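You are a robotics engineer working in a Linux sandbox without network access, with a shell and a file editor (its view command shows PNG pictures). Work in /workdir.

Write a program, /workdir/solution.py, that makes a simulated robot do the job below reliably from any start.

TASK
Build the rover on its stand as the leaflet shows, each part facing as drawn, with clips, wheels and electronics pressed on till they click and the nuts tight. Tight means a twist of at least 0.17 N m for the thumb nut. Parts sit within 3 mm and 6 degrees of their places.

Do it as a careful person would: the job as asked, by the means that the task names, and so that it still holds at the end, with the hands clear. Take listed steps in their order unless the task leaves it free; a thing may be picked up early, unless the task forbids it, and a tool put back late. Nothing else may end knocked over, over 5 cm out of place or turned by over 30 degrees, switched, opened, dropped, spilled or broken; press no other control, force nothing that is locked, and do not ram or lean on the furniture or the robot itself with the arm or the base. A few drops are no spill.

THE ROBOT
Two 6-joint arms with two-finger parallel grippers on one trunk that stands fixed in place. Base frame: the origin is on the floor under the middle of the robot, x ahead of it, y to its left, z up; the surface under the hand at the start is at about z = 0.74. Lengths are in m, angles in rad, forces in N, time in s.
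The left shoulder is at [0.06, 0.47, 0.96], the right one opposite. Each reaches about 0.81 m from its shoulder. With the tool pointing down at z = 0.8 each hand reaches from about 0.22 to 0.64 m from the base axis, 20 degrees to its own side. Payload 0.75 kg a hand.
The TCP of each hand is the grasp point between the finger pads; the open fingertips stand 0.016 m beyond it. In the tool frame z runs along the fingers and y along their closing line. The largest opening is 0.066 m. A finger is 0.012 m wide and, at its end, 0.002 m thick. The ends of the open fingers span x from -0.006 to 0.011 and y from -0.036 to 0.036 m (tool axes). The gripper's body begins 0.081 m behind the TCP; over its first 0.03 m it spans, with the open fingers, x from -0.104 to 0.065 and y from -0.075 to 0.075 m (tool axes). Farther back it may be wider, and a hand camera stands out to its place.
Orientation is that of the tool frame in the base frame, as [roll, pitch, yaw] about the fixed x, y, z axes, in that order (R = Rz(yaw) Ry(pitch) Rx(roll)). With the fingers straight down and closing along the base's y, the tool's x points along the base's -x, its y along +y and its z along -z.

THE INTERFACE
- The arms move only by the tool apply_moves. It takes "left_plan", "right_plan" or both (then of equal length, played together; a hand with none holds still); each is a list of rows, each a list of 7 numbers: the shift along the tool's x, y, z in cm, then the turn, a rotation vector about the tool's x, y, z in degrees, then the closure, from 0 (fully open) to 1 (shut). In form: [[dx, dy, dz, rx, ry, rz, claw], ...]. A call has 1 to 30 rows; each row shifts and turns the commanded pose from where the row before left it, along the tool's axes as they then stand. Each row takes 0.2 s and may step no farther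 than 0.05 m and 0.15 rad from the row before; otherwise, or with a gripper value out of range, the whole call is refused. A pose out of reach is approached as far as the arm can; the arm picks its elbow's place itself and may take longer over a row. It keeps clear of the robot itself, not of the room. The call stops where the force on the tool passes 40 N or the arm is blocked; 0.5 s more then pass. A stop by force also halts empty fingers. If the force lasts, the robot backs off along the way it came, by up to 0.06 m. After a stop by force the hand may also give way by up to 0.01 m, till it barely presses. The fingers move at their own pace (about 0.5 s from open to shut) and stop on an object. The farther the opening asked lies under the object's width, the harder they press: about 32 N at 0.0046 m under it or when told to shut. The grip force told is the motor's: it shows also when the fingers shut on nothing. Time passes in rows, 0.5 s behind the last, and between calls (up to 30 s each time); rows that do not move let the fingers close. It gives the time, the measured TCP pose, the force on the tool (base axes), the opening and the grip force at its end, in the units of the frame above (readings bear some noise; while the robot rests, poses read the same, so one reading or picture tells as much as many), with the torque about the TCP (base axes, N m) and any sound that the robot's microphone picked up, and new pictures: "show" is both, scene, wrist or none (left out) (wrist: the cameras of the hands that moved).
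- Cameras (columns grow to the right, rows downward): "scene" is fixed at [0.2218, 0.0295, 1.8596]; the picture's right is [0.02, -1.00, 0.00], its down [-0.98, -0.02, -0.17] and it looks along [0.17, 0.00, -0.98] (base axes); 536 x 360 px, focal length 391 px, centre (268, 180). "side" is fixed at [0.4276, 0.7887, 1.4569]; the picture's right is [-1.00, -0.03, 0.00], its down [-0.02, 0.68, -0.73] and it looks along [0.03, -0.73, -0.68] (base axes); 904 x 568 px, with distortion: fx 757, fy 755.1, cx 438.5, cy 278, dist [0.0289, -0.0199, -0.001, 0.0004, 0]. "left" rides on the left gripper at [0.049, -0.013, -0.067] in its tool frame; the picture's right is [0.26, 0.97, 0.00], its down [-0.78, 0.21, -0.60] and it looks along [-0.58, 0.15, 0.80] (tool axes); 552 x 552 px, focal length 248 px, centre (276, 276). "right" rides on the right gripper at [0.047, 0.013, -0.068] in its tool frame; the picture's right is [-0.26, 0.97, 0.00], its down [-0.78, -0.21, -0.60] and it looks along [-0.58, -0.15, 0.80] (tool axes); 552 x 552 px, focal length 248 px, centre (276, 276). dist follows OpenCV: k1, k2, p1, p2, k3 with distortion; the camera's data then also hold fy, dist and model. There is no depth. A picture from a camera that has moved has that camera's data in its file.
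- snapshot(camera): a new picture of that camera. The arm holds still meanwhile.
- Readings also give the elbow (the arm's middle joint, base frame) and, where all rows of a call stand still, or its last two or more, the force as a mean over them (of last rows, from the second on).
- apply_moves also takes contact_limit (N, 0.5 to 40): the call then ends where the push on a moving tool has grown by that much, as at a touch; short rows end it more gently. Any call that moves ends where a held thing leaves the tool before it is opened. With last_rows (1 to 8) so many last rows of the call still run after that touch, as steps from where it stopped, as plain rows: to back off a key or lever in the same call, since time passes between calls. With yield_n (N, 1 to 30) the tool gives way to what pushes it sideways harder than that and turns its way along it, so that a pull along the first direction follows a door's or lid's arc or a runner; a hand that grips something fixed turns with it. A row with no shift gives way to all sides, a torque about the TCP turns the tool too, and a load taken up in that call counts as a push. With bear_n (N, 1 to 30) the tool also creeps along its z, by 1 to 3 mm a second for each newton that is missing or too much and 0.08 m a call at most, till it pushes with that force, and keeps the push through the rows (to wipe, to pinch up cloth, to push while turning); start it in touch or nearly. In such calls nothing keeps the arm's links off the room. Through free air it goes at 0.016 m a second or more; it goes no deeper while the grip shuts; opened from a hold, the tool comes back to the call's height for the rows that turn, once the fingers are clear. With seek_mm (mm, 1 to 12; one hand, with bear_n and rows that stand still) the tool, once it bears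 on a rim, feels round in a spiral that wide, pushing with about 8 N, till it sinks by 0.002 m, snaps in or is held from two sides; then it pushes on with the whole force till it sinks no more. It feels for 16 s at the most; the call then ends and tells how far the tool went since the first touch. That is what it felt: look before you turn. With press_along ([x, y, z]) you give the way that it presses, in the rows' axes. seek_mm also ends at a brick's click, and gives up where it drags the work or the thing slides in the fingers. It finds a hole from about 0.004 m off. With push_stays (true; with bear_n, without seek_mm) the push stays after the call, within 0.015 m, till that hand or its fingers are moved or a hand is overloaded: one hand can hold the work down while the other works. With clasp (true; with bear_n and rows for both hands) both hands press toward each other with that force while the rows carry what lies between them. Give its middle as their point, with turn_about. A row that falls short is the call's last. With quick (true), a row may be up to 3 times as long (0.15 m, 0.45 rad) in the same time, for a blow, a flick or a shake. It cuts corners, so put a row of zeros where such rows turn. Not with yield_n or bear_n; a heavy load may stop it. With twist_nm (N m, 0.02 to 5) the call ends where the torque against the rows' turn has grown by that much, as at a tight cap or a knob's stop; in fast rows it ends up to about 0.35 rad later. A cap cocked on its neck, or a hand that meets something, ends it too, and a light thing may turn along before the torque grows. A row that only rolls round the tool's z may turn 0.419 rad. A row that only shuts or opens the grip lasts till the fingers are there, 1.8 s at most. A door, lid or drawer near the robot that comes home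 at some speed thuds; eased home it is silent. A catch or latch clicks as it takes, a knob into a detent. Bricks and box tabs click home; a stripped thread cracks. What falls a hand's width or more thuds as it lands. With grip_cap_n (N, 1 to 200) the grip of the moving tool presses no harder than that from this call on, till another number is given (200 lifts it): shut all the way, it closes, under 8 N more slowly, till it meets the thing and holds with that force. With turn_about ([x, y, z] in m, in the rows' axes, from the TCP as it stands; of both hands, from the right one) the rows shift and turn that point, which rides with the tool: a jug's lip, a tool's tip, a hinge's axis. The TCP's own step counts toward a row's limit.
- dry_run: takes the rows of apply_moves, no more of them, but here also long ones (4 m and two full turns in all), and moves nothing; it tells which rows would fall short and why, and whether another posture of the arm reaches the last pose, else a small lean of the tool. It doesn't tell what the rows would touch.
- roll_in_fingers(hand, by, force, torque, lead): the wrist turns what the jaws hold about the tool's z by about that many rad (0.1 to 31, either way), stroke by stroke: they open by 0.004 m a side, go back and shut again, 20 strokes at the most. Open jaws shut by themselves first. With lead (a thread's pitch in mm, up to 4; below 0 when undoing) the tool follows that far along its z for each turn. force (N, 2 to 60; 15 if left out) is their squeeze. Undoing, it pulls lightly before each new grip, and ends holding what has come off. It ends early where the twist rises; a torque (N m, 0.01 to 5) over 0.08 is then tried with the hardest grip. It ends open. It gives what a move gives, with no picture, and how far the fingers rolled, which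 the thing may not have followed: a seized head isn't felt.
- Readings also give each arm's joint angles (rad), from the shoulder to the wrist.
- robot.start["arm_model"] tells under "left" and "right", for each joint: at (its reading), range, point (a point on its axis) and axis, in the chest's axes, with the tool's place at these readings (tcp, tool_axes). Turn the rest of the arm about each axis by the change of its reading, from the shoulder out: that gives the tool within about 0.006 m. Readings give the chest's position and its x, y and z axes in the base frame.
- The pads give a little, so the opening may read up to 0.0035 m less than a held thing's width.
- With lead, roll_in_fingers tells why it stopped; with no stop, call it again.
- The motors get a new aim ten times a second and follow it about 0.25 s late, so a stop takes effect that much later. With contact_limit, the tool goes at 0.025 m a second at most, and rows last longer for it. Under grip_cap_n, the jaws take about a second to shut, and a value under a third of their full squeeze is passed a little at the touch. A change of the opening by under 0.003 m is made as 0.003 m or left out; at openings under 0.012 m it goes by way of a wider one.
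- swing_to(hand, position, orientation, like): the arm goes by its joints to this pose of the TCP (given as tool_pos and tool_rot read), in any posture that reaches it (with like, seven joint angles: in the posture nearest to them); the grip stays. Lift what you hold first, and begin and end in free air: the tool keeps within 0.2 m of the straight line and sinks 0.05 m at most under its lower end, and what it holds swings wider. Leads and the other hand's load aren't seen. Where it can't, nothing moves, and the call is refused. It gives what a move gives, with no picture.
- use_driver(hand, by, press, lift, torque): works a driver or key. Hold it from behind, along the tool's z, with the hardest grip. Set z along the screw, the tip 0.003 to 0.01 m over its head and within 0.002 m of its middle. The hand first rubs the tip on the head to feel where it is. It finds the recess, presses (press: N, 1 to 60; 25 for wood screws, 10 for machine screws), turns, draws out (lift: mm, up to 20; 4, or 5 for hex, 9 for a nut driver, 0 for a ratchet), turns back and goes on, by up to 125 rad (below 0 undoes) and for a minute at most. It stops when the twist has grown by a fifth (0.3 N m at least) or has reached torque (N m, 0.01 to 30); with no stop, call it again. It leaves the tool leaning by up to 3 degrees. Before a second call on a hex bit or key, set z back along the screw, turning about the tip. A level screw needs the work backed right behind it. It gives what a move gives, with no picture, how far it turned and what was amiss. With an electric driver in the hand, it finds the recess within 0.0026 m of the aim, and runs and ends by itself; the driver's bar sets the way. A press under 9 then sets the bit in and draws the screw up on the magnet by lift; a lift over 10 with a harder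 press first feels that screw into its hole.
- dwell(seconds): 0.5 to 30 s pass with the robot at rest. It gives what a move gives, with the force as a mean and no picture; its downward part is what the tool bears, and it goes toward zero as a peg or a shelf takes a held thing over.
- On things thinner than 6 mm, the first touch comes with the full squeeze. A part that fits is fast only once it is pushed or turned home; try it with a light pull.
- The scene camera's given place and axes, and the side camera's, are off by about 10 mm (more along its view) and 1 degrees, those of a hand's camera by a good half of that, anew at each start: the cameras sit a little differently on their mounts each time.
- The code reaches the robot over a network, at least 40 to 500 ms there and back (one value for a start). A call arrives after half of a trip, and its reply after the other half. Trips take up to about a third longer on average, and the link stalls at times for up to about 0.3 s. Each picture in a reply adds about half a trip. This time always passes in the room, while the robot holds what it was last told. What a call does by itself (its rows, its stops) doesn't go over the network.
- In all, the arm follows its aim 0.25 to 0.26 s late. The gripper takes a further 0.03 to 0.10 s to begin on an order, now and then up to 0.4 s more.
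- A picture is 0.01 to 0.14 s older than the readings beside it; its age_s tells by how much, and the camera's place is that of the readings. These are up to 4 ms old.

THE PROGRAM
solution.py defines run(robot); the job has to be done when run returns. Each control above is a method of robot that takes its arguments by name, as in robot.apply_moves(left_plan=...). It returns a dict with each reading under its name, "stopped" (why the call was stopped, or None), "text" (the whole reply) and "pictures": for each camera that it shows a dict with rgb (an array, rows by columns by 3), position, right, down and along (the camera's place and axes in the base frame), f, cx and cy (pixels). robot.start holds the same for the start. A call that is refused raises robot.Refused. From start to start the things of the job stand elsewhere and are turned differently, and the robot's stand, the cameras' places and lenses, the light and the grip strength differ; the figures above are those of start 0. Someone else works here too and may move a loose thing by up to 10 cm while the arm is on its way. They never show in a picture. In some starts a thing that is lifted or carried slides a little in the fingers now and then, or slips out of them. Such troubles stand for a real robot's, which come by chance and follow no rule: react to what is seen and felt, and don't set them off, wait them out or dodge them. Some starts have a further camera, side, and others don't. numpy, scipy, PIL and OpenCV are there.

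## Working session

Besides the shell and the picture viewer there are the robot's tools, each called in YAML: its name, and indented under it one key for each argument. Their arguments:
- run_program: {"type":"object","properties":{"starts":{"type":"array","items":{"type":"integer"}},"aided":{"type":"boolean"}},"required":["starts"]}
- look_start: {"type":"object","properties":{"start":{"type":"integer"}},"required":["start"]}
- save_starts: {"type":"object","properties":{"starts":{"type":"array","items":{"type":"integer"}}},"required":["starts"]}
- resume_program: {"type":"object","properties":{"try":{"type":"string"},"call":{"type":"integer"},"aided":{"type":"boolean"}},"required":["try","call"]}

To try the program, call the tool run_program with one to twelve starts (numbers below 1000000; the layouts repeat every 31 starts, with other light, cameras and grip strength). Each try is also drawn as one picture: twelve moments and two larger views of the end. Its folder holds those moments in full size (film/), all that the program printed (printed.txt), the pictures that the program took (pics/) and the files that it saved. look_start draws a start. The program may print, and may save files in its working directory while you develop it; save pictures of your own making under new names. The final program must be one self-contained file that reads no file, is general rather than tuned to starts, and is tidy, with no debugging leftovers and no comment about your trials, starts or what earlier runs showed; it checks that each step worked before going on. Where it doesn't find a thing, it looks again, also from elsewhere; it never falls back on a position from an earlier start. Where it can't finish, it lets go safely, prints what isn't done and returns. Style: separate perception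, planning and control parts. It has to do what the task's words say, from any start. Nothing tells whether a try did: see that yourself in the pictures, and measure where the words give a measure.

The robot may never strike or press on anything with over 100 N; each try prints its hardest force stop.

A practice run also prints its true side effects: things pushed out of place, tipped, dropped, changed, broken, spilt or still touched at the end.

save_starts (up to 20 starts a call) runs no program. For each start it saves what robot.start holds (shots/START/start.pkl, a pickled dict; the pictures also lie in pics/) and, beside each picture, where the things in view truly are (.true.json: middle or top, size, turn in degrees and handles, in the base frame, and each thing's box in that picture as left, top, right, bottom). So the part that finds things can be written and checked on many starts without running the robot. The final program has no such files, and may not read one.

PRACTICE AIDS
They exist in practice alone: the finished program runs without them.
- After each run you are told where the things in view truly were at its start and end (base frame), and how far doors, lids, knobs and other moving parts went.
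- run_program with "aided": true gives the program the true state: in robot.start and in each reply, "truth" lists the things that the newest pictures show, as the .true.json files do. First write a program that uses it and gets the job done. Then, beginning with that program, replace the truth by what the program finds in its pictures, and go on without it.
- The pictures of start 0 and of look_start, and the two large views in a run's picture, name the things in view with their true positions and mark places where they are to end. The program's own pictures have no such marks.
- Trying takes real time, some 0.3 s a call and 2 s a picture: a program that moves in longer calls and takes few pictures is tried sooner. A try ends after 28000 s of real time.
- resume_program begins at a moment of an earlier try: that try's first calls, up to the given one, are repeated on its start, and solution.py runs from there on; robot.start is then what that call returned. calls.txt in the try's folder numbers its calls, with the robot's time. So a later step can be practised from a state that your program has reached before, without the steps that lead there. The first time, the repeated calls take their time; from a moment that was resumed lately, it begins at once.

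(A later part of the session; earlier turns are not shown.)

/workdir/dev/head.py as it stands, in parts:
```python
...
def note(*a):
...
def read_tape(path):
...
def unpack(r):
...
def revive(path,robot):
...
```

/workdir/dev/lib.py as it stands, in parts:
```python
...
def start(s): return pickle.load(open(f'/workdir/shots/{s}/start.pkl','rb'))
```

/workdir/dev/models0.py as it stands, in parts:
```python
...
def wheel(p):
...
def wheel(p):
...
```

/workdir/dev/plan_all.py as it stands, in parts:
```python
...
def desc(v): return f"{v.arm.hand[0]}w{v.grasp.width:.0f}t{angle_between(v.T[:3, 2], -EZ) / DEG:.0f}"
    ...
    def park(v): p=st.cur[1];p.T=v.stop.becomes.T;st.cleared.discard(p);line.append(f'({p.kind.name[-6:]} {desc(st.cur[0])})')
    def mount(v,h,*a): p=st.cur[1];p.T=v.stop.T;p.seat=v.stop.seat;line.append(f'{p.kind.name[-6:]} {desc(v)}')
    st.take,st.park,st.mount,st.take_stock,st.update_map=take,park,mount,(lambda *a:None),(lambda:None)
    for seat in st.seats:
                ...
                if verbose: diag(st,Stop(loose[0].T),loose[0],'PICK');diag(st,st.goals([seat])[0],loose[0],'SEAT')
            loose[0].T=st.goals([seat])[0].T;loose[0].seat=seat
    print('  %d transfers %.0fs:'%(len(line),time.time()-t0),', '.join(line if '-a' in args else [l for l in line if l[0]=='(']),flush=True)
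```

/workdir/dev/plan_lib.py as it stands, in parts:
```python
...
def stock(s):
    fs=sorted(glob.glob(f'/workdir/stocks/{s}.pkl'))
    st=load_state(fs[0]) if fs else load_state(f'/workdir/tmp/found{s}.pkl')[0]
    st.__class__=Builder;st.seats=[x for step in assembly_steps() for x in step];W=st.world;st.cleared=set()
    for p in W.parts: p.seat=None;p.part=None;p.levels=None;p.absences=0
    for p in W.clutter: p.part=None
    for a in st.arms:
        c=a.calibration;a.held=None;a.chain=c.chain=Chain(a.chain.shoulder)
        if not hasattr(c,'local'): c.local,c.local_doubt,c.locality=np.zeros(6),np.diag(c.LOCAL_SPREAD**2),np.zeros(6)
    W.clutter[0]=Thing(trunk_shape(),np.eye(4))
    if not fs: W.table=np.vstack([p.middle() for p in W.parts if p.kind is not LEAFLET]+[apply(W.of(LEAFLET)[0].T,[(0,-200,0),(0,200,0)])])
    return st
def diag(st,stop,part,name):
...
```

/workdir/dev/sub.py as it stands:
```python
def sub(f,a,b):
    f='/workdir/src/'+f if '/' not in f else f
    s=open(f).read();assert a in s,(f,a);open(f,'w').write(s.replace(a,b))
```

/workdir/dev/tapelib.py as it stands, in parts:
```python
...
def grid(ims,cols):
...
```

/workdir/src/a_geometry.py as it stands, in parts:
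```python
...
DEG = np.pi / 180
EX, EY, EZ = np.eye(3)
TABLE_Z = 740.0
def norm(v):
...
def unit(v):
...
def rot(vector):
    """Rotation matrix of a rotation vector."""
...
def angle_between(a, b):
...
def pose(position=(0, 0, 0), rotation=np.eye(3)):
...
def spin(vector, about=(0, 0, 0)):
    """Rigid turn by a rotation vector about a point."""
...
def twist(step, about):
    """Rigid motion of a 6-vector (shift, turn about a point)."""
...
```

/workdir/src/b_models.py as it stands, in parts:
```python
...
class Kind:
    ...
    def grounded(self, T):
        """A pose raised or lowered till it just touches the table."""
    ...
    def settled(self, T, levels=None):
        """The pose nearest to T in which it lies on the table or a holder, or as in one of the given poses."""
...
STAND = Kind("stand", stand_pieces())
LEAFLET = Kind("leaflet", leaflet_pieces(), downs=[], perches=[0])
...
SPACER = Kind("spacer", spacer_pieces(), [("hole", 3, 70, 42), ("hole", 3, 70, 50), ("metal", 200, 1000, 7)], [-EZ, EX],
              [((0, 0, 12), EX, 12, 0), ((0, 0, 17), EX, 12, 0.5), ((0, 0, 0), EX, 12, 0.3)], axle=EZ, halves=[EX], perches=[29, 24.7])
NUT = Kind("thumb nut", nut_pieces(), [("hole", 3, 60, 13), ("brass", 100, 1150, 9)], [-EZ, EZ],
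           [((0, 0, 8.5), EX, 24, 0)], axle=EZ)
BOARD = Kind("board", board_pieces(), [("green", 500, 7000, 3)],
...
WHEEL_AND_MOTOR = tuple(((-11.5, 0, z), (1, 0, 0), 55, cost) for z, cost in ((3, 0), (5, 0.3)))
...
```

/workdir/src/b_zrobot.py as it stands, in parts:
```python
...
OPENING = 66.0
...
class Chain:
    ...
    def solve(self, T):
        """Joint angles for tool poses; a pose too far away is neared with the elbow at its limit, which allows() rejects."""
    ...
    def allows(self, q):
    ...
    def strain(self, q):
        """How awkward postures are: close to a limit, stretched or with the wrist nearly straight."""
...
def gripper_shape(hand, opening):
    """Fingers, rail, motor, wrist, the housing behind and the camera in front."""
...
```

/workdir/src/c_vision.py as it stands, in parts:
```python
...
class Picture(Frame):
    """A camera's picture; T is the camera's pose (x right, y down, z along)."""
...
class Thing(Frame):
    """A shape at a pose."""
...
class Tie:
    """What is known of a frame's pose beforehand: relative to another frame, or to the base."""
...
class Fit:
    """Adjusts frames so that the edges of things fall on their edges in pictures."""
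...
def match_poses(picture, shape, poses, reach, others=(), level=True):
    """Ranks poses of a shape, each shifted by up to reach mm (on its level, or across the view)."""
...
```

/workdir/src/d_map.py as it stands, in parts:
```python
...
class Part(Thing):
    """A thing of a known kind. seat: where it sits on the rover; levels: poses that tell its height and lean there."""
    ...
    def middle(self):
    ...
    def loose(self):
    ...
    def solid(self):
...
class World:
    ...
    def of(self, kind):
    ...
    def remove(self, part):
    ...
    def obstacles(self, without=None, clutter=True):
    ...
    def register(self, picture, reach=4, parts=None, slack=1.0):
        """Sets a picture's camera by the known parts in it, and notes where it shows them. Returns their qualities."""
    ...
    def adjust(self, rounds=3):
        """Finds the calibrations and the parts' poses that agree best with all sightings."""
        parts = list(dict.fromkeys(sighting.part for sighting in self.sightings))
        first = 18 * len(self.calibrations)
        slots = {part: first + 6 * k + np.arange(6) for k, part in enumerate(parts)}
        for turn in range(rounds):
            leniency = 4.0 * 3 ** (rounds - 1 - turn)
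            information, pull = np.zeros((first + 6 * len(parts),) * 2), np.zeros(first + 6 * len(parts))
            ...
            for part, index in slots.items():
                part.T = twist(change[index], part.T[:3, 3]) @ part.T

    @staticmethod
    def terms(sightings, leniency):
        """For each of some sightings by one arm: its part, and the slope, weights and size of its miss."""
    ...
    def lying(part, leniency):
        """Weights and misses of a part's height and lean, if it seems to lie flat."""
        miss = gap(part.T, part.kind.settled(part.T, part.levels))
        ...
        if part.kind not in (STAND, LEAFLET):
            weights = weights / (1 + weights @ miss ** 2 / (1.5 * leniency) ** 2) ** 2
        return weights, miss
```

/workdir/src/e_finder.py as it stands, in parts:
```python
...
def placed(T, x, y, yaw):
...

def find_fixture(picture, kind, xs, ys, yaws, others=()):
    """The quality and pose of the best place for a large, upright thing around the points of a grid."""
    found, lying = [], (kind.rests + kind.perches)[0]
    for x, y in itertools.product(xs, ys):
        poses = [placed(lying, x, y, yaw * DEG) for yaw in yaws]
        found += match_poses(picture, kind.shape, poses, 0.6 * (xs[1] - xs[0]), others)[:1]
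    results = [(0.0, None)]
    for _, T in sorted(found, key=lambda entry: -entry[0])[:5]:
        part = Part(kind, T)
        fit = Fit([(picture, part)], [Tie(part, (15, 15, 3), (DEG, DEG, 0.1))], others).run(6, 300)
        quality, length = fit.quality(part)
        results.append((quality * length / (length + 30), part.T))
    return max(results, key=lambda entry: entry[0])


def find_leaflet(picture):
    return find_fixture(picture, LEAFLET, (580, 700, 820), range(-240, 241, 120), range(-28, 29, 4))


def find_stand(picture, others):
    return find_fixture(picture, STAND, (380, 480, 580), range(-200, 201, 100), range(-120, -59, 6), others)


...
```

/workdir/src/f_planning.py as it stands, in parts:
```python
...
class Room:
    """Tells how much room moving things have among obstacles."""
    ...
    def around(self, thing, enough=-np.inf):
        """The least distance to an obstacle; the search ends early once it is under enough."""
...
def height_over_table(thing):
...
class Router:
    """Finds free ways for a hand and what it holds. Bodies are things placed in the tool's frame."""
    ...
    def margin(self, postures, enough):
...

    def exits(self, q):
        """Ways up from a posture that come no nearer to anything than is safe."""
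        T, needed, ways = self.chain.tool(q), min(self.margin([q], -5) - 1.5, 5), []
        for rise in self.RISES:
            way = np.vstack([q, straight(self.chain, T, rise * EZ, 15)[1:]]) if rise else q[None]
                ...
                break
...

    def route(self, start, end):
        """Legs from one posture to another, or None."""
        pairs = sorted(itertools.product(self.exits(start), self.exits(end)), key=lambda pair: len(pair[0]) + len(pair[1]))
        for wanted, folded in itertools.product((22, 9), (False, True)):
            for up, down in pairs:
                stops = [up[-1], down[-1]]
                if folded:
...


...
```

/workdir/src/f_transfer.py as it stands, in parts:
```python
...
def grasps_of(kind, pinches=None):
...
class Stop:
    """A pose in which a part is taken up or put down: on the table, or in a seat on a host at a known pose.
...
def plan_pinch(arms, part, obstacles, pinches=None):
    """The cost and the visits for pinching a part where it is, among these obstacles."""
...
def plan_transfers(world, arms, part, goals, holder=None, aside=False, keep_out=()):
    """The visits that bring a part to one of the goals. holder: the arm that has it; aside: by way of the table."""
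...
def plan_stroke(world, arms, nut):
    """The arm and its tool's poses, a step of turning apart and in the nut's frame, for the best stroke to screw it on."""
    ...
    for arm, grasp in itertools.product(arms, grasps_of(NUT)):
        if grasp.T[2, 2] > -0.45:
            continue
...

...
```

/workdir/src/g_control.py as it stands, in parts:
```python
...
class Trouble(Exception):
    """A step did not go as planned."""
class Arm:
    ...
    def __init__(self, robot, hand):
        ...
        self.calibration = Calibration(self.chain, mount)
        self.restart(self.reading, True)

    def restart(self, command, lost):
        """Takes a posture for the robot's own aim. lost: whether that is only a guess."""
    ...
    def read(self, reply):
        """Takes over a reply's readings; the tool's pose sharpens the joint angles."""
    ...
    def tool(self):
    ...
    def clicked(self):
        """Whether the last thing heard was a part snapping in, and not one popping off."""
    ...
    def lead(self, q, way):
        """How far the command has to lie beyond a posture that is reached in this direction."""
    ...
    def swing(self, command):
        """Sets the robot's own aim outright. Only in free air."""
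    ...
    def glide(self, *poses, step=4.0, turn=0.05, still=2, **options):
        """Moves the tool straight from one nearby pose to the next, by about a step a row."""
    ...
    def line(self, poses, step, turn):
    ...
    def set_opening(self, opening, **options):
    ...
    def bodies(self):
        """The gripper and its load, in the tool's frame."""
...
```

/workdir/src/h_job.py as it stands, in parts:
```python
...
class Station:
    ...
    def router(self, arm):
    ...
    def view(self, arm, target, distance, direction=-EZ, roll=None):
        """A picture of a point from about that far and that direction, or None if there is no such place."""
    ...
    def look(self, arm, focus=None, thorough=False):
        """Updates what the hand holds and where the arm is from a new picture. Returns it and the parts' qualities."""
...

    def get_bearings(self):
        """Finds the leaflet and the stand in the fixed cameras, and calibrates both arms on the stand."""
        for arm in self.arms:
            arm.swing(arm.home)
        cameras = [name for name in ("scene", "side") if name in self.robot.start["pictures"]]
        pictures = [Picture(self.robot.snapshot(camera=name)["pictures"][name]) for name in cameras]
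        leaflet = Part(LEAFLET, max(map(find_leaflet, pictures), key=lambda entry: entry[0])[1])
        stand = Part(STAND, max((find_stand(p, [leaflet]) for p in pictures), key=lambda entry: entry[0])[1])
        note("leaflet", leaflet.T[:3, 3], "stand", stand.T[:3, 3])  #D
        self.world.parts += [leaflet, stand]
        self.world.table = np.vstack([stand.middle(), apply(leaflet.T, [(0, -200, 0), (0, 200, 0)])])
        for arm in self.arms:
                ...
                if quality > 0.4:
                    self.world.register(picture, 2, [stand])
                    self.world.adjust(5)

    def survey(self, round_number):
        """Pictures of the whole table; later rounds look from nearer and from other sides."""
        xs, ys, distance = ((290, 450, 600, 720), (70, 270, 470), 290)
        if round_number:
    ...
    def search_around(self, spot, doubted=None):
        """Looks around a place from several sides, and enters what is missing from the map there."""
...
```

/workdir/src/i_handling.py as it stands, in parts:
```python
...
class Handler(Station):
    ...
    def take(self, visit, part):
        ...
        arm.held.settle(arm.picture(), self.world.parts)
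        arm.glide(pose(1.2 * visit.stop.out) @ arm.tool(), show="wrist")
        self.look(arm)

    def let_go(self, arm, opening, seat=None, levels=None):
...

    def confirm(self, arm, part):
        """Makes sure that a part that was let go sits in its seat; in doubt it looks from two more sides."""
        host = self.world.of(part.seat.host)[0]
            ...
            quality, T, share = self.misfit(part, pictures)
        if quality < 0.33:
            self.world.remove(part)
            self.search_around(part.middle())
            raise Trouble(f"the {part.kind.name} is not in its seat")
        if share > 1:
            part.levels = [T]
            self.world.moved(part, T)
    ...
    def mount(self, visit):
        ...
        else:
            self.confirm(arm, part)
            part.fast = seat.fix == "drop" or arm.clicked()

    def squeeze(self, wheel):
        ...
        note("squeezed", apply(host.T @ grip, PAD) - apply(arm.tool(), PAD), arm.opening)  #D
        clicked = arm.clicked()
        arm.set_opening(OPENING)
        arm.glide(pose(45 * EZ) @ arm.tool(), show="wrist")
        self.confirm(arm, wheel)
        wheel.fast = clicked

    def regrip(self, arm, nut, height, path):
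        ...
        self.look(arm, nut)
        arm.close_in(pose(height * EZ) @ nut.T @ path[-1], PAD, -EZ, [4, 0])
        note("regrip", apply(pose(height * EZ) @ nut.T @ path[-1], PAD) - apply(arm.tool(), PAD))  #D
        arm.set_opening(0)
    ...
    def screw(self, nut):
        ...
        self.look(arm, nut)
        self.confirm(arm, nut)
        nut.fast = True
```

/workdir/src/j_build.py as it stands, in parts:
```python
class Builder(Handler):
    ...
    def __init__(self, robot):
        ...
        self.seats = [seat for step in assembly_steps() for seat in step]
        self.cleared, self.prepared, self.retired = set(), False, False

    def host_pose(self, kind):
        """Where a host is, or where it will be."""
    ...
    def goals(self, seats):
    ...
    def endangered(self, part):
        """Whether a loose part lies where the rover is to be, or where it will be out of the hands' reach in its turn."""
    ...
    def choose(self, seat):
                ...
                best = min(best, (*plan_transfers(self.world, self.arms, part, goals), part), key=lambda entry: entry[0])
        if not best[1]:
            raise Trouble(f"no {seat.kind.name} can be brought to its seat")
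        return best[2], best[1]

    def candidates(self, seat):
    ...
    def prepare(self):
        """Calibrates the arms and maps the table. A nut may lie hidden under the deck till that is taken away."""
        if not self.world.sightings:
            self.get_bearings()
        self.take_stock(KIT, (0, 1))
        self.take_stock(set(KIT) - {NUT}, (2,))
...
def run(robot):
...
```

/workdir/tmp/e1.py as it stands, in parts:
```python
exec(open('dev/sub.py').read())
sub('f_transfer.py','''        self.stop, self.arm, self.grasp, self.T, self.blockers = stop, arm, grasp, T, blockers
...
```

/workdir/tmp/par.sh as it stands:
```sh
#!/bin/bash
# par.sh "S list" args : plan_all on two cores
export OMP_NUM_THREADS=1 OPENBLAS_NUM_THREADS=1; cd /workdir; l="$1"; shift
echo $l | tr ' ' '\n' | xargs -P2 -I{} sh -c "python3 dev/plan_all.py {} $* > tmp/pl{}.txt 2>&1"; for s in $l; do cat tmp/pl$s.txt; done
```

```bash
cd /workdir; python3 - <<'E'
exec(open('dev/sub.py').read())
# after a stop the robot keeps part of its allowance for the sag
sub('src/g_control.py','''                self.restart(self.reading, True)
                return False''','''                self.restart(self.reading + self.lead(self.reading, 0) / 2, True)
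                return False''')
sub('src/i_handling.py','''PAD, -EZ, [4, 0])
        note("regrip"''','''PAD, -EZ, [8, 5, 2.5, 0] if arm.lost else [4, 0])
        note("regrip"''')
# sunk parts
sub('src/d_map.py','''            weights = weights / (1 + weights @ miss ** 2 / (1.5 * leniency) ** 2) ** 2
''','''            weights = weights / (1 + weights @ miss ** 2 / (1.5 * leniency) ** 2) ** 2
        sunk = (part.kind.grounded(part.T) - part.T)[2, 3]
        if sunk > 1:
            weights[2], miss[2] = 0.3 ** -2, sunk
''')
sub('src/d_map.py','''if it seems to lie flat."""''','''if it seems to lie flat. Nothing lies below the table."""''')
# router
sub('src/f_planning.py','''    def exits(self, q):
        """Ways up from a posture that come no nearer to anything than is safe."""
        T, needed, ways = self.chain.tool(q), min(self.margin([q], -5) - 1.5, 5), []
''','''    def headroom(self, T, shift):
        """The least room around the bodies as they shift from a pose and then rise."""
        way = [shift / 2] + [shift + rise * EZ for rise in range(0, 100, 12)]
        return min(self.room.around(Thing(body.shape, pose(step) @ T @ body.T)) for step in way for body in self.bodies)

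    def sidestep(self, T):
        """The shift that takes the bodies out from under what would keep them from rising."""
        shifts = [length * rot(k * 30 * DEG * EZ) @ EX + 3 * EZ for length in (12, 24, 40, 60) for k in range(12)]
        return max(shifts, key=lambda shift: min(self.headroom(T, shift), 7) - norm(shift) / 25)

    def exits(self, q, safe):
        """Ways up from a posture that come no nearer to anything than is safe, or than it is already."""
        T, needed, ways = self.chain.tool(q), min(self.margin([q], -5) - 1.5, safe), []
''')
sub('src/f_planning.py','''        pairs = sorted(itertools.product(self.exits(start), self.exits(end)), key=lambda pair: len(pair[0]) + len(pair[1]))
        for wanted, folded in itertools.product((22, 9), (False, True)):
            for up, down in pairs:
''','''        for (safe, wanted), folded in itertools.product(((5, 22), (5, 9), (0, 9), (-3, 4)), (False, True)):
            pairs = itertools.product(self.exits(start, safe), self.exits(end, safe))
            for up, down in sorted(pairs, key=lambda pair: len(pair[0]) + len(pair[1])):
''')
sub('src/i_handling.py','''        arm.glide(pose(1.2 * visit.stop.out) @ arm.tool(), show="wrist")
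        self.look(arm)
''','''        rover = Room([other.solid() for other in self.world.parts if other.seat or other.kind is STAND])
        if part.seat is None and Router(arm.chain, arm.bodies()[1:], rover).headroom(arm.tool(), 0 * EZ) < 3:
            arm.glide(pose(self.router(arm).sidestep(arm.tool())) @ arm.tool())
        arm.glide(pose(1.2 * visit.stop.out) @ arm.tool(), show="wrist")
        self.look(arm)
''')
# squeeze outcome
sub('src/i_handling.py','''        clicked = arm.clicked()
        arm.set_opening(OPENING)
        arm.glide(pose(45 * EZ) @ arm.tool(), show="wrist")
        self.confirm(arm, wheel)
        wheel.fast = clicked
''','''        clicked, flush = arm.clicked(), 47 < arm.opening < 50
        arm.set_opening(OPENING)
        arm.glide(pose(45 * EZ) @ arm.tool(), show="wrist")
        self.confirm(arm, wheel, clicked)
        if not clicked and not flush:
            raise Trouble("the wheel does not click")
        wheel.fast = True
''')
sub('src/i_handling.py','''    def confirm(self, arm, part):
        """Makes sure that a part that was let go sits in its seat; in doubt it looks from two more sides."""''','''    def confirm(self, arm, part, caught):
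        """Makes sure that a part that was let go sits in its seat; in doubt it looks from two more sides.

        caught: whether it was heard or felt to take hold, so that only clear pictures can tell otherwise.
        """''')
sub('src/i_handling.py','''        if quality < 0.33:
            self.world.remove(part)''','''        if quality < (0.15 if caught else 0.33):
            self.world.remove(part)''')
sub('src/i_handling.py','''        if share > 1:
            part.levels''','''        if share > (1.6 if caught else 1) and quality > 0.33:
            part.levels''')
sub('src/i_handling.py','''            self.confirm(arm, part)
            part.fast''','''            self.confirm(arm, part, arm.clicked())
            part.fast''')
sub('src/i_handling.py','''self.confirm(arm, nut)''','''self.confirm(arm, nut, True)''')
# closer look when nothing can be planned
sub('src/j_build.py','''        if not best[1]:
            raise Trouble(f"no {seat''','''        if not best[1]:
            for part in self.candidates(seat):
                self.search_around(part.middle(), part)
            raise Trouble(f"no {seat''')
# bearings
sub('src/h_job.py','''    def get_bearings(self):
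        """Finds the leaflet and the stand in the fixed cameras, and calibrates both arms on the stand."""
        for arm in self.arms:
            arm.swing(arm.home)
        cameras = [name for name in ("scene", "side") if name in self.robot.start["pictures"]]
        pictures = [Picture(self.robot.snapshot(camera=name)["pictures"][name]) for name in cameras]
        leaflet = Part(LEAFLET, max(map(find_leaflet, pictures), key=lambda entry: entry[0])[1])
        stand = Part(STAND, max((find_stand(p, [leaflet]) for p in pictures), key=lambda entry: entry[0])[1])
        note("leaflet", leaflet.T[:3, 3], "stand", stand.T[:3, 3])  #D
        self.world.parts += [leaflet, stand]
''','''    def overview(self, by_hand):
        """Pictures of the whole table, from the fixed cameras or from high up with the hands' ones."""
        if by_hand:
            views = [self.view(arm, np.array([520, 0, TABLE_Z]), 480, unit(0.45 * EX - EZ)) for arm in self.arms]
            return [picture for picture in views if picture]
        for arm in self.arms:
            arm.swing(arm.home)
        cameras = [name for name in ("scene", "side") if name in self.robot.start["pictures"]]
        return [Picture(self.robot.snapshot(camera=name)["pictures"][name]) for name in cameras]

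    def get_bearings(self, by_hand):
        """Finds the leaflet and the stand, and calibrates both arms on the stand."""
        pictures = self.overview(by_hand)
        leaflet = self.world.of(LEAFLET)[0] if self.world.of(LEAFLET) else find_leaflet(pictures)
        stand = leaflet and find_stand(pictures, [leaflet])
        if not stand:
            raise Trouble("the leaflet and the stand are not to be seen")
        note("leaflet", leaflet.T[:3, 3], "stand", stand.T[:3, 3])  #D
        self.world.parts = [leaflet, stand]
''')
sub('src/h_job.py','''                    self.world.register(picture, 2, [stand])
                    self.world.adjust(5)
''','''                    self.world.register(picture, 2, [stand])
                    self.world.adjust(5)
            if sum(sighting.calibration is arm.calibration for sighting in self.world.sightings) < 2:
                self.world.sightings = []
                raise Trouble("the stand is not where it seemed to be")
''')
sub('src/e_finder.py','''def find_fixture(picture, kind, xs, ys, yaws, others=()):
    """The quality and pose of the best place for a large, upright thing around the points of a grid."""
    found, lying = [], (kind.rests + kind.perches)[0]
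    for x, y in itertools.product(xs, ys):
        poses = [placed(lying, x, y, yaw * DEG) for yaw in yaws]
        found += match_poses(picture, kind.shape, poses, 0.6 * (xs[1] - xs[0]), others)[:1]
    results = [(0.0, None)]
    for _, T in sorted(found, key=lambda entry: -entry[0])[:5]:
        part = Part(kind, T)
        fit = Fit([(picture, part)], [Tie(part, (15, 15, 3), (DEG, DEG, 0.1))], others).run(6, 300)
        quality, length = fit.quality(part)
        results.append((quality * length / (length + 30), part.T))
    return max(results, key=lambda entry: entry[0])


def find_leaflet(picture):
    return find_fixture(picture, LEAFLET, (580, 700, 820), range(-240, 241, 120), range(-28, 29, 4))


def find_stand(picture, others):
    return find_fixture(picture, STAND, (380, 480, 580), range(-200, 201, 100), range(-120, -59, 6), others)
''','''def find_fixture(pictures, kind, xs, ys, yaws, others=()):
    """A large, upright thing at its likeliest place around the points of a grid, or None."""
    results, lying = [(0.1, None)], (kind.rests + kind.perches)[0]
    for picture in pictures:
        found = []
        for x, y in itertools.product(xs, ys):
            poses = [placed(lying, x, y, yaw * DEG) for yaw in yaws]
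            found += match_poses(picture, kind.shape, poses, 0.6 * (xs[1] - xs[0]), others)[:1]
        for _, T in sorted(found, key=lambda entry: -entry[0])[:5]:
            part = Part(kind, T)
            fit = Fit([(picture, part)], [Tie(part, (15, 15, 3), (DEG, DEG, 0.1))], others).run(6, 300)
            quality, length = fit.quality(part)
            results.append((quality * length / (length + 30), part))
    note("fixture", kind.name, np.sort([entry[0] for entry in results])[::-1][:4])  #D
    return max(results, key=lambda entry: entry[0])[1]


def find_leaflet(pictures):
    return find_fixture(pictures, LEAFLET, (580, 700, 820), range(-240, 241, 120), range(-28, 29, 4))


def find_stand(pictures, others):
    return find_fixture(pictures, STAND, (380, 480, 580), range(-200, 201, 100), range(-120, -59, 6), others)
''')
sub('src/j_build.py','''        if not self.world.sightings:
            self.get_bearings()
''','''        if not self.world.sightings:
            self.get_bearings(next(self.by_hand))
''')
sub('src/j_build.py','''        self.cleared, self.prepared, self.retired = set(), False, False
''','''        self.cleared, self.prepared, self.retired = set(), False, False
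        self.by_hand = itertools.cycle((False, True))
''')
E
cat > tmp/d4.py <<'E'
exec(open('/workdir/dev/plan_lib.py').read())
# 53: sidestep; 45: sunk nut; fixtures
st=revive('/workdir/runs/038_start45/state1037.pkl',None)
nut=[p for p in st.world.of(NUT) if p.loose()][0];st.world.adjust(3);print(nut.T[:3,3])
plan_transfers(st.world,st.arms,nut,st.goals([st.seats[16]]))
for s in (35,47):
    tape=read_tape(f'/workdir/runs/038_start{s}/tape.pkl')
    pics=[Picture(list(unpack(t[3])['pictures'].values())[0]) for t in tape[:6] if t[1]=='snapshot']
    l=find_leaflet(pics);print(l.T[:3,3],find_stand(pics,[l]).T[:3,3])
E
python3 tmp/d4.py 2>&1 | cut -c1-220; grep -a "stand view" runs/038_start*/log.txt | awk '{printf "%s ",$6}'
```

```text
[ 754.34 -367.34  738.24]
[1037 0s cpu1] plan thumb nut inf
[1037 0s cpu7] fixture leaflet [0.76 0.73 0.65 0.56]
[1037 0s cpu9] fixture stand [0.75 0.75 0.75 0.75]
[585.07  68.73 750.09] [410.91 -59.1  741.75]
[1037 0s cpu14] fixture leaflet [0.92 0.92 0.92 0.87]
[1037 0s cpu15] fixture stand [0.65 0.56 0.56 0.36]
[600.52 105.37 745.  ] [463.04  98.68 740.18]
0.77 0.82 0.76 0.69 0.86 0.85 0.74 0.79 0.66 0.83 0.86 0.82 0.75 0.69 0.84 0.82 0.71 0.79 0.65 0.79 0.85 0.85 0.75 0.69 0.83 0.77 0.75 0.79 0.67 0.84 0.84 0.82 0.73 0.69 0.82 0.78 0.74 0.77 0.66 0.85 0.8 0.76 0.71 0.64 0.8 0.83 0.77 0.83 0.7 0.87 0.87 0.84 0.79 0.69 0.85 0.75 0.75 0.79 0.68 0.83 0.81 0.82 0.71 0.68 0.82 0.7 0.73 0.71 0.67 0.73 0.76 0.81 0.75 0.69 0.86 0.83 0.73 0.81 0.67 0.81 
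```

```bash
cd /workdir; python3 - <<'E'
exec(open('dev/sub.py').read())
sub('src/d_map.py','''        sunk = (part.kind.grounded(part.T) - part.T)[2, 3]
        if sunk > 1:
            weights[2], miss[2] = 0.3 ** -2, sunk
''','')
sub('src/d_map.py','''if it seems to lie flat. Nothing lies below the table."""''','''if it seems to lie flat."""''')
sub('src/d_map.py','''                part.T = twist(change[index], part.T[:3, 3]) @ part.T
''','''                part.T = twist(change[index], part.T[:3, 3]) @ part.T
                if part.kind.grounded(part.T)[2, 3] > part.T[2, 3] + 1:
                    part.T = part.kind.settled(part.T)
''')
sub('src/b_models.py','''[((0, 0, 8.5), EX, 24, 0)], axle=EZ)''','''[((0, 0, 8.5), EX, 24, 0), ((0, 0, 10.3), EX, 24, 0.6)], axle=EZ)''')
sub('src/f_transfer.py','''        if grasp.T[2, 2] > -0.45:''','''        if grasp.T[2, 2] > -0.45 or grasp.cost:''')
sub('src/j_build.py','''            self.get_bearings(next(self.by_hand))
''','''            self.searches += 1
            self.get_bearings(self.searches % 2 == 0)
''')
sub('src/j_build.py','''        self.cleared, self.prepared, self.retired = set(), False, False
        self.by_hand = itertools.cycle((False, True))
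''','''        self.cleared, self.searches, self.prepared, self.retired = set(), 0, False, False
''')
E
python3 tmp/d4.py 2>&1 | cut -c1-220 | head -2; ls stocks; sed -i 's/p.seat=None;p.part=None;p.levels=None;p.absences=0/p.seat=None;p.part=None;p.levels=None;p.absences=0;p.fast=False/; s/W=st.world;st.cleared=set()/W=st.world;st.cleared=set();W.__dict__.setdefault("around_deck",[])/' dev/plan_lib.py; sed -i 's/p.seat=v.stop.seat;line/p.seat=v.stop.seat;p.fast=True;line/; s/loose\[0\].seat=seat/loose[0].seat=seat;loose[0].fast=True/; s/st.take,st.park,st.mount,st.take_stock,st.update_map=/st.rehearse=st.search_around=lambda *a:None;st.take,st.park,st.mount,st.take_stock,st.update_map=/' dev/plan_all.py; tmp/par.sh "0" -v NUT 2>&1 | cut -c1-300
```

```text
[ 754.33 -367.37  740.  ]
[1037 0s cpu1] plan thumb nut 5.3 | r w24 [ 754. -367.  740.] tilt 35  | r w24 [350. -14. 831.] tilt 34 
10.pkl
11.pkl
13.pkl
3.pkl
5.pkl
7.pkl
===== 0 stand [528. 102.] missing ['thumb nut']
  FAIL thumb nut [43.  73.5] no way to put the sensor aside
    PICK [ 568. -288.  740.] up [-0.  0.  1.] rw24t-40:OK27 rw24t-30:OK52 rw24t-20:OK75 rw24t-10:OK92 rw24t0:OK92 rw24t10:OK92 rw24t20:OK82 rw24t30:OK56 rw24t40:OK48 rw24t50:OK22
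    SEAT [601.  60. 830.] up [ 0. -0.  1.] lw24t-70:OK2 lw24t-60:OK8 lw24t-50:OK12 lw24t-40:OK12 lw24t-30:OK5 lw24t30:OK10 lw24t40:OK11 lw24t50:OK10 lw24t60:chass,upper,wheel/chass,wheel lw24t70:chass,space,upper,wheel/clip,upper,wheel rw24t-60:OK8 rw24t-50:OK4 rw24t50:OK8 rw24t60:OK8
  FAIL thumb nut [-43.   73.5] no way to put the sensor aside
    PICK [ 489. -327.  740.] up [0. 0. 1.] rw24t-40:OK48 rw24t-30:OK83 rw24t-20:OK92 rw24t-10:OK92 rw24t0:OK92 rw24t10:OK90 rw24t20:OK88 rw24t30:OK76 rw24t40:OK73 rw24t50:OK47
    SEAT [601. 146. 830.] up [ 0. -0.  1.] lw24t-70:OK8 lw24t-60:OK16 lw24t-50:OK16 lw24t-40:OK16 lw24t-30:OK16 lw24t-20:OK13 lw24t-10:OK1 lw24t10:upper lw24t20:OK16 lw24t30:OK23 lw24t40:OK20 lw24t50:OK16 lw24t60:OK16 lw24t70:OK8
  FAIL thumb nut [ 38.  -71.5] no way to put the sensor aside
    PICK [655. 109. 740.] up [-0.  0.  1.] lw24t-40:chass,clip,motor,space,stand,thumb,upper,wheel/batte,chass,clip,motor,space,stand,thumb,upper,wheel lw24t-30:chass,clip,motor,space,stand,thumb,upper,wheel/batte,chass,clip,motor,space,stand,thumb,upper,wheel lw24t30:chass,motor,space,stand,thumb,u
    SEAT [456.  64. 830.] up [ 0. -0.  1.] lw24t-70:chass,upper,wheel/chass,upper lw24t-60:OK20 lw24t-50:OK29 lw24t-40:OK45 lw24t-30:OK47 lw24t-20:OK54 lw24t-10:OK64 lw24t0:OK92 lw24t10:OK70 lw24t20:OK58 lw24t30:OK54 lw24t40:OK50 lw24t50:OK36 lw24t60:OK24 lw24t70:OK2 rw24t-60:OK28 rw24t-50:OK24 rw24
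  0 transfers 14s: 
```

```bash
cd /workdir; ls tmp/found*.pkl | tr '\n' ' '; python3 - <<'E'
exec(open('dev/sub.py').read())
sub('dev/plan_all.py','''p.fast=True;line.append(f'{p.kind.name[-6:]} {desc(v)}')''','''p.fast=p.seat.fix in ('drop','click');line.append(f'{p.kind.name[-6:]} {desc(v)}')
    def squeeze(p):
        c,v=plan_pinch(st.arms,p,W.obstacles(),WHEEL_AND_MOTOR)
        if not v: raise Trouble('no squeeze')
        p.fast=True;line.append(f'(sq {desc(v[0])} {c:.1f})')
    def screw(p):
        a,k=plan_stroke(W,st.arms,p)
        if a is None: raise Trouble('no stroke')
        p.fast=True;line.append(f'(st {a.hand[0]}{len(k)})')
    st.squeeze,st.screw=squeeze,screw''')
sub('dev/plan_all.py','''            loose[0].T=st.goals([seat])[0].T;''','''            loose=[p for p in W.of(seat.kind) if p.seat is seat]+loose;loose[0].T=st.goals([seat])[0].T;''')
E
tmp/par.sh "0 3 5 7 10 11 13 23" 2>&1 | cut -c1-420
```

```text
tmp/found0.pkl tmp/found1.pkl tmp/found12.pkl tmp/found17.pkl tmp/found19.pkl tmp/found2.pkl tmp/found23.pkl tmp/found26.pkl tmp/found6.pkl tmp/found8.pkl tmp/found9.pkl ===== 0 stand [528. 102.] missing ['thumb nut']
Traceback (most recent call last):
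  File "/workdir/dev/plan_all.py", line 27, in <module>
    st.advance(seat)
    ~~~~~~~~~~^^^^^^
  File "/workdir/src/j_build.py", line 118, in advance
    self.put(visits[1])
    ~~~~~~~~^^^^^^^^^^^
  File "/workdir/src/j_build.py", line 90, in put
    self.mount(visit)
    ~~~~~~~~~~^^^^^^^
TypeError: mount() missing 1 required positional argument: 'h'
===== 3 stand [475.   3.] missing ['spacer']
Traceback (most recent call last):
  File "/workdir/dev/plan_all.py", line 27, in <module>
    st.advance(seat)
    ~~~~~~~~~~^^^^^^
  File "/workdir/src/j_build.py", line 118, in advance
    self.put(visits[1])
    ~~~~~~~~^^^^^^^^^^^
  File "/workdir/src/j_build.py", line 90, in put
    self.mount(visit)
    ~~~~~~~~~~^^^^^^^
TypeError: mount() missing 1 required positional argument: 'h'
===== 5 stand [476.   3.] missing []
Traceback (most recent call last):
  File "/workdir/dev/plan_all.py", line 27, in <module>
    st.advance(seat)
    ~~~~~~~~~~^^^^^^
  File "/workdir/src/j_build.py", line 118, in advance
    self.put(visits[1])
    ~~~~~~~~^^^^^^^^^^^
  File "/workdir/src/j_build.py", line 90, in put
    self.mount(visit)
    ~~~~~~~~~~^^^^^^^
TypeError: mount() missing 1 required positional argument: 'h'
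===== 7 stand [479.  -1.] missing []
Traceback (most recent call last):
  File "/workdir/dev/plan_all.py", line 27, in <module>
    st.advance(seat)
    ~~~~~~~~~~^^^^^^
  File "/workdir/src/j_build.py", line 118, in advance
    self.put(visits[1])
    ~~~~~~~~^^^^^^^^^^^
  File "/workdir/src/j_build.py", line 90, in put
    self.mount(visit)
    ~~~~~~~~~~^^^^^^^
TypeError: mount() missing 1 required positional argument: 'h'
===== 10 stand [429. -49.] missing ['thumb nut', 'spacer']
Traceback (most recent call last):
  File "/workdir/dev/plan_all.py", line 27, in <module>
    st.advance(seat)
    ~~~~~~~~~~^^^^^^
  File "/workdir/src/j_build.py", line 118, in advance
    self.put(visits[1])
    ~~~~~~~~^^^^^^^^^^^
  File "/workdir/src/j_build.py", line 90, in put
    self.mount(visit)
    ~~~~~~~~~~^^^^^^^
TypeError: mount() missing 1 required positional argument: 'h'
===== 11 stand [427. -48.] missing []
Traceback (most recent call last):
  File "/workdir/dev/plan_all.py", line 27, in <module>
    st.advance(seat)
    ~~~~~~~~~~^^^^^^
  File "/workdir/src/j_build.py", line 118, in advance
    self.put(visits[1])
    ~~~~~~~~^^^^^^^^^^^
  File "/workdir/src/j_build.py", line 90, in put
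    self.mount(visit)
    ~~~~~~~~~~^^^^^^^
TypeError: mount() missing 1 required positional argument: 'h'
===== 13 stand [422. -52.] missing []
  FAIL chassis [0. 0.] no way to put the spacer aside
  FAIL battery [  0.  -37.5] no way to put the spacer aside
  FAIL motor [-39.05  26.  ] no way to put the spacer aside
  FAIL motor [39.05 26.  ] no way to put the spacer aside
  FAIL clip [-39.05  22.45] no way to put the spacer aside
  FAIL clip [39.05 22.45] no way to put the spacer aside
  FAIL wheel [-67.3  49.6] no way to put the spacer aside
  FAIL wheel [67.3 49.6] no way to put the spacer aside
  FAIL spacer [43.  73.5] no way to put the spacer aside
  FAIL spacer [-43.   73.5] no way to put the spacer aside
  FAIL spacer [ 38.  -71.5] no way to put the spacer aside
  FAIL spacer [-38.  -71.5] no way to put the spacer aside
Traceback (most recent call last):
  File "/workdir/dev/plan_all.py", line 27, in <module>
    st.advance(seat)
    ~~~~~~~~~~^^^^^^
  File "/workdir/src/j_build.py", line 118, in advance
    self.put(visits[1])
    ~~~~~~~~^^^^^^^^^^^
  File "/workdir/src/j_build.py", line 90, in put
    self.mount(visit)
    ~~~~~~~~~~^^^^^^^
TypeError: mount() missing 1 required positional argument: 'h'
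===== 23 stand [427. -50.] missing []
Traceback (most recent call last):
  File "/workdir/dev/plan_all.py", line 27, in <module>
    st.advance(seat)
    ~~~~~~~~~~^^^^^^
  File "/workdir/src/j_build.py", line 118, in advance
    self.put(visits[1])
    ~~~~~~~~^^^^^^^^^^^
  File "/workdir/src/j_build.py", line 90, in put
    self.mount(visit)
    ~~~~~~~~~~^^^^^^^
TypeError: mount() missing 1 required positional argument: 'h'
```

```bash
cd /workdir; sed -i 's/def mount(v,h,\*a)/def mount(v)/' dev/plan_all.py; tmp/par.sh "0 3 5 7 10 11 23 1 2 6 8 9 12 17 19 26" 2>&1 | cut -c1-330 | head -70
```

```text
===== 0 stand [528. 102.] missing ['thumb nut']
  FAIL thumb nut [ 38.  -71.5] no thumb nut can be brought to its seat
  32 transfers 26s: (attery lw38t10), (sensor rw45t50), (spacer lw12t25), (clip lw27t0), (clip lw27t0), (sq lw55t10 4.1), (wheel rw26t0), (sq lw55t35 4.9), (r deck rw10t26), (st l5), (mb nut rw24t5), (st l8), (sensor rw42t14), (sensor lw42t36)
===== 3 stand [475.   3.] missing ['spacer']
  30 transfers 16s: (motor rw19t15), (sensor rw42t20), (spacer lw12t30), (sq lw55t15 4.2), (sq rw55t15 4.2), (st r12), (st l8), (st r26), (st l26), (sensor rw45t40), (sensor lw42t36)
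===== 5 stand [476.   3.] missing []
  31 transfers 13s: (clip lw27t0), (mb nut rw24t10), (sq lw55t15 4.2), (sq rw55t15 4.2), (st r12), (st l8), (st r26), (st l26), (beacon lw21t5), (sensor rw42t30), (sensor rw42t41)
===== 7 stand [479.  -1.] missing []
  FAIL clip [39.05 22.45] no clip can be brought to its seat
  31 transfers 16s: (clip lw27t5), (sensor rw45t30), (spacer lw12t30), (mb nut lw24t40), (sq lw55t15 4.2), (sq rw55t15 4.2), (st r12), (st l8), (st r26), (st l26), (sensor rw42t14), (sensor rw42t36)
===== 10 stand [429. -49.] missing ['thumb nut', 'spacer']
  28 transfers 31s: (clip lw27t0), (clip lw27t15), (sq lw55t15 4.2), (sq rw55t0 3.9), (st r22), (st r9), (st r26), (sensor rw45t25), (sensor lw45t45), (sensor lw42t46)
===== 11 stand [427. -48.] missing []
  35 transfers 35s: (mb nut rw24t10), (board rw53t25), (r deck rw44t12), (motor lw19t0), (clip lw14t5), (sq lw55t15 4.2), (sq rw55t0 3.9), (st r22), (st r9), (st r26), (st r26), (beacon rw21t4), (sensor rw45t15), (sensor lw45t40), (sensor lw42t41)
===== 23 stand [427. -50.] missing []
  31 transfers 16s: (r deck rw44t11), (motor lw19t0), (clip rw14t10), (sq lw55t20 4.2), (sq rw55t0 3.9), (st r24), (st r9), (st r26), (st r26), (sensor rw42t35), (sensor lw42t36)
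===== 1 stand [532. -98.] missing []
  37 transfers 22s: (motor rw19t10), (beacon rw21t8), (sensor rw45t40), (spacer rw12t30), (motor rw19t20), (hassis lw58t20), (attery lw38t0), (clip rw27t0), (clip lw27t0), (sq rw55t35 5.1), (wheel lw26t5), (sq rw55t10 4.1), (st r13), (st r5), (st r26), (st r26), (sensor rw42t41)
===== 2 stand [529. -50.] missing []
  FAIL thumb nut [-43.   73.5] no stroke
  36 transfers 20s: (r deck rw10t20), (clip lw27t20), (mb nut rw24t10), (clip rw27t0), (motor rw19t5), (mb nut lw24t15), (hassis lw58t10), (attery lw38t0), (sq rw55t55 8.9), (sq rw55t20 4.2), (st r11), (st r26), (st r18), (sensor rw42t0), (sensor rw42t40), (sensor lw42t41)
===== 6 stand [483. 100.] missing ['spacer']
  32 transfers 14s: (clip lw27t0), (beacon lw21t4), (clip lw27t5), (sq lw55t0 3.9), (sq lw55t20 4.2), (st l8), (mb nut rw24t5), (st l18), (st l26), (st l26), (beacon lw21t4), (sensor rw45t50), (sensor rw42t41)
===== 8 stand [425.  -0.] missing ['spacer']
  32 transfers 26s: (attery rw38t0), (mb nut rw24t25), (clip rw27t10), (clip lw14t10), (sq lw55t5 4.0), (sq rw55t5 4.0), (st r15), (st l10), (st r26), (st l26), (board lw53t20), (sensor rw45t40), (sensor rw42t36)
===== 9 stand [524.  -3.] missing ['thumb nut']
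  29 transfers 15s: (clip lw27t10), (clip lw14t0), (sq lw55t30 4.8), (sq rw55t25 4.5), (r deck rw44t0), (st r9), (st l5), (st r22), (sensor rw45t40), (sensor rw42t41)
===== 12 stand [477.  52.] missing ['thumb nut', 'spacer']
  28 transfers 12s: (clip lw27t0), (sq lw55t5 4.0), (sq rw55t30 5.0), (st r9), (st l9), (st l26), (board rw53t5), (sensor rw42t5), (sensor rw45t40), (sensor rw42t41)
===== 17 stand [520. -97.] missing ['spacer']
  35 transfers 21s: (r deck rw44t0), (mb nut rw24t10), (spacer rw12t10), (attery rw38t15), (hassis lw58t0), (clip lw27t0), (sq rw55t30 4.9), (wheel lw26t0), (sq rw55t5 4.1), (st r13), (st r5), (st r26), (st r26), (sensor rw42t0), (sensor rw45t40), (sensor rw42t41)
===== 19 stand [476.   3.] missing []
  30 transfers 16s: (r deck rw44t20), (sq lw55t15 4.2), (sq rw55t15 4.2), (st r12), (st l8), (st r26), (st l26), (sensor rw45t15), (sensor rw45t40), (sensor rw42t41)
===== 26 stand [ 474. -101.] missing []
  34 transfers 31s: (attery rw38t5), (clip rw27t0), (spacer lw12t55), (hassis lw58t0), (clip lw27t0), (sq rw55t20 4.2), (sq rw55t0 3.9), (st r20), (st r8), (st r26), (st r26), (sensor rw21t5), (sensor lw42t30), (sensor lw42t41)
```

```bash
cd /workdir; tmp/par.sh "7 13" -v 2>&1 | cut -c1-520 | head -9; cat > tmp/d5.py <<'E'
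exec(open('/workdir/dev/plan_lib.py').read())
st=stock(0);W=st.world
nut=min(W.of(NUT),key=lambda p:norm(p.T[:2,3]-(655,109)));diag(st,Stop(nut.T),nut,'PICK');print(W.of(LEAFLET)[0].T, st.endangered(nut))
st=stock(13);W=st.world;print([(p.T[:3,3].round(),p.T[2,2].round(1)) for p in W.of(SPACER)],W.of(STAND)[0].T[:3,3])
print([(t['name'],t['centre']) for t in truth(13) if 'spacer' in t['name']] if isinstance(truth(13),list) else truth(13))
E
python3 tmp/d5.py 2>&1 | cut -c1-600
```

```text
===== 7 stand [479.  -1.] missing []
  FAIL clip [39.05 22.45] no clip can be brought to its seat
    PICK [617. -31. 748.] up [-0. -1.  0.] 
    SEAT [501. -40. 802.] up [0. 0. 1.] lw15t-70:chass,motor lw15t-60:chass,motor lw15t-50:chass,motor/motor lw15t-40:motor lw15t-30:motor lw15t40:motor lw15t50:motor lw15t60:chass,clip,motor/chass,motor lw15t70:chass,clip,motor lw27t-60:chass/chass,senso lw27t-50:OK2 lw27t-40:OK2 lw27t40:chass lw27t50:chass lw27t60:chass lw27t70:batte,chass rw12t-10:OK2 rw12t10:OK2 rw15t-60:motor rw15t-50:motor rw15t-40:motor rw15t-30:motor rw15t-20:OK2 rw15t-10:OK4 rw15t10:OK4 rw15t20:OK2 rw15t30:motor rw15t40:motor rw15t50:motor
  31 transfers 17s: (clip lw27t5), (sensor rw45t30), (spacer lw12t30), (mb nut lw24t40), (sq lw55t15 4.2), (sq rw55t15 4.2), (st r12), (st l8), (st r26), (st l26), (sensor rw42t14), (sensor rw42t36)
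===== 13 stand [422. -52.] missing []
  FAIL chassis [0. 0.] no way to put the spacer aside
    PICK [431. 167. 763.] up [ 0. -0.  1.] lw58t-30:OK3 lw58t-20:OK4 lw58t-10:OK4 lw58t0:OK6 lw58t10:OK4 lw58t20:OK4 lw58t30:OK3
    SEAT [422. -52. 783.] up [ 0. -0.  1.] lw58t-30:OK1 lw58t-20:OK2 lw58t20:OK2 lw58t30:OK1 rw58t-30:OK1 rw58t-20:OK3 rw58t-10:OK4 rw58t0:OK6 rw58t10:OK4 rw58t20:OK3 rw58t30:OK1
    PICK [655. 109. 740.] up [-0.  0.  1.] lw24t-40:space,stand lw24t-30:space,stand lw24t30:stand/space,stand lw24t40:batte,stand/stand lw24t50:batte,stand/space,stand
[[  0.99   0.12  -0.   729.22]
 [ -0.12   0.99  -0.   195.98]
 [  0.     0.     1.   740.47]
 [  0.     0.     0.     1.  ]] False
[(array([509., 247., 760.]), np.float64(1.0)), (array([286., 147., 761.]), np.float64(1.0)), (array([353.,  84., 761.]), np.float64(1.0)), (array([451., -89., 745.]), np.float64(0.0))] [421.78 -52.05 739.5 ]
[('tall spacer', [0.509, 0.251, 0.761]), ('tall spacer', [0.287, 0.149, 0.761]), ('tall spacer', [0.355, 0.086, 0.761]), ('tall spacer', [0.225, 0.068, 0.761])]
```

```bash
cd /workdir; cat > tmp/d5.py <<'E'
exec(open('/workdir/dev/plan_lib.py').read())
st=stock(0);W=st.world
nut=min(W.of(NUT),key=lambda p:norm(p.T[:2,3]-(655,109)))
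print([(t['name'],t['centre']) for t in truth(0) if 'nut' in t['name']], W.of(STAND)[0].T[:3,3])
fixed=[t for t in W.obstacles() if t.part is None or not t.part.loose()]
print(plan_pinch(st.arms,nut,fixed)[0])
room=Room(fixed);arm=st.arms[0]
for g in grasps_of(NUT):
  best=[]
  for a in range(0,360,5):
    T=nut.T@spin(a*DEG*EZ)@g.T
    q=arm.chain.solve(np.array([T,pose(33*EZ)@T]))
    if arm.chain.allows(q).all():
        sh=gripper_shape('left',g.opening);best.append((round(min(room.around(Thing(sh,pose(r*EZ)@T)) for r in (0,18)),1),round(height_over_table(Thing(sh,T)),1),a,round(float(arm.chain.strain(q[0])),1)))
  if best and g.cost==0 and g.T[2,2]<-0.5: print(round(angle_between(g.T[:3,2],-EZ)/DEG),np.sign(T[2,0]),len(best),max(best))
E
python3 tmp/d5.py 2>&1 | cut -c1-300; python3 -c "
import pickle
s=pickle.load(open('/workdir/shots/0/start.pkl','rb'));m=s['arm_model']['left'];print({k:(v if k!='joints' else [j['range'] for j in v]) for k,v in m.items()} if isinstance(m,dict) else m)" | cut -c1-900
```

```text
[('thumb nut', [0.653, 0.106, 0.746]), ('thumb nut', [0.563, -0.291, 0.746]), ('thumb nut', [0.485, -0.33, 0.746])] [527.54 102.48 739.65]
inf
60 -1.0 10 (-1.0, -11.5, 30, 1.0)
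55 -1.0 10 (-1.2, -2.8, 30, 0.9)
50 -1.0 10 (-1.2, 2.1, 30, 1.0)
45 -1.0 12 (-5.3, 2.1, 35, 0.6)
40 -1.0 13 (-5.0, 2.2, 35, 1.0)
35 -1.0 9 (-3.2, 2.4, 60, 0.3)
30 1.0 2 (-3.5, 2.5, 235, 1.2)
35 1.0 9 (-6.2, 2.4, 260, 0.4)
40 1.0 12 (-5.0, 2.2, 215, 0.8)
45 1.0 12 (-1.0, -1.4, 210, 1.1)
50 1.0 10 (-1.2, -14.3, 210, 0.9)
55 1.0 10 (-1.2, -27.0, 210, 0.9)
60 1.0 12 (-1.0, -39.5, 210, 1.1)
{'at': [0.70651, 0.11729, 0.00017, 1.40534, 0.00209, 1.63555, 0.7025], 'range': [[-3.05433, 3.05433], [-1.81514, 1.22173], [0.0, 0.0], [0.03491, 3.10669], [-3.05433, 3.05433], [-1.8326, 2.19911], [-3.05433, 3.05433]], 'point': [[0.06, 0.47, -0.048], [0.06, 0.47, 0.0], [0.06, 0.47, 0.0], [0.1317, 0.4088, 0.291], [0.2836, 0.2792, 0.3006], [0.3596, 0.2143, 0.3054], [0.3582, 0.2153, 0.2007]], 'axis': [[0.0, 0.0, -1.0], [0.6491, 0.7607, 0.0], [0.0, 0.0, 0.0], [0.6491, 0.7607, 0.0], [-0.7598, 0.6484, -0.0482], [0.6492, 0.7606, -0.0022], [0.014, -0.0091, 0.9999]], 'slides': [False, False, False, False, False, False, False], 'tcp': [0.3569, 0.2161, 0.1057], 'tool_axes': [[-0.9999, 0.0033, 0.0132], [0.0034, 1.0, 0.0091], [-0.0132, 0.0091, -0.9999]]}
```

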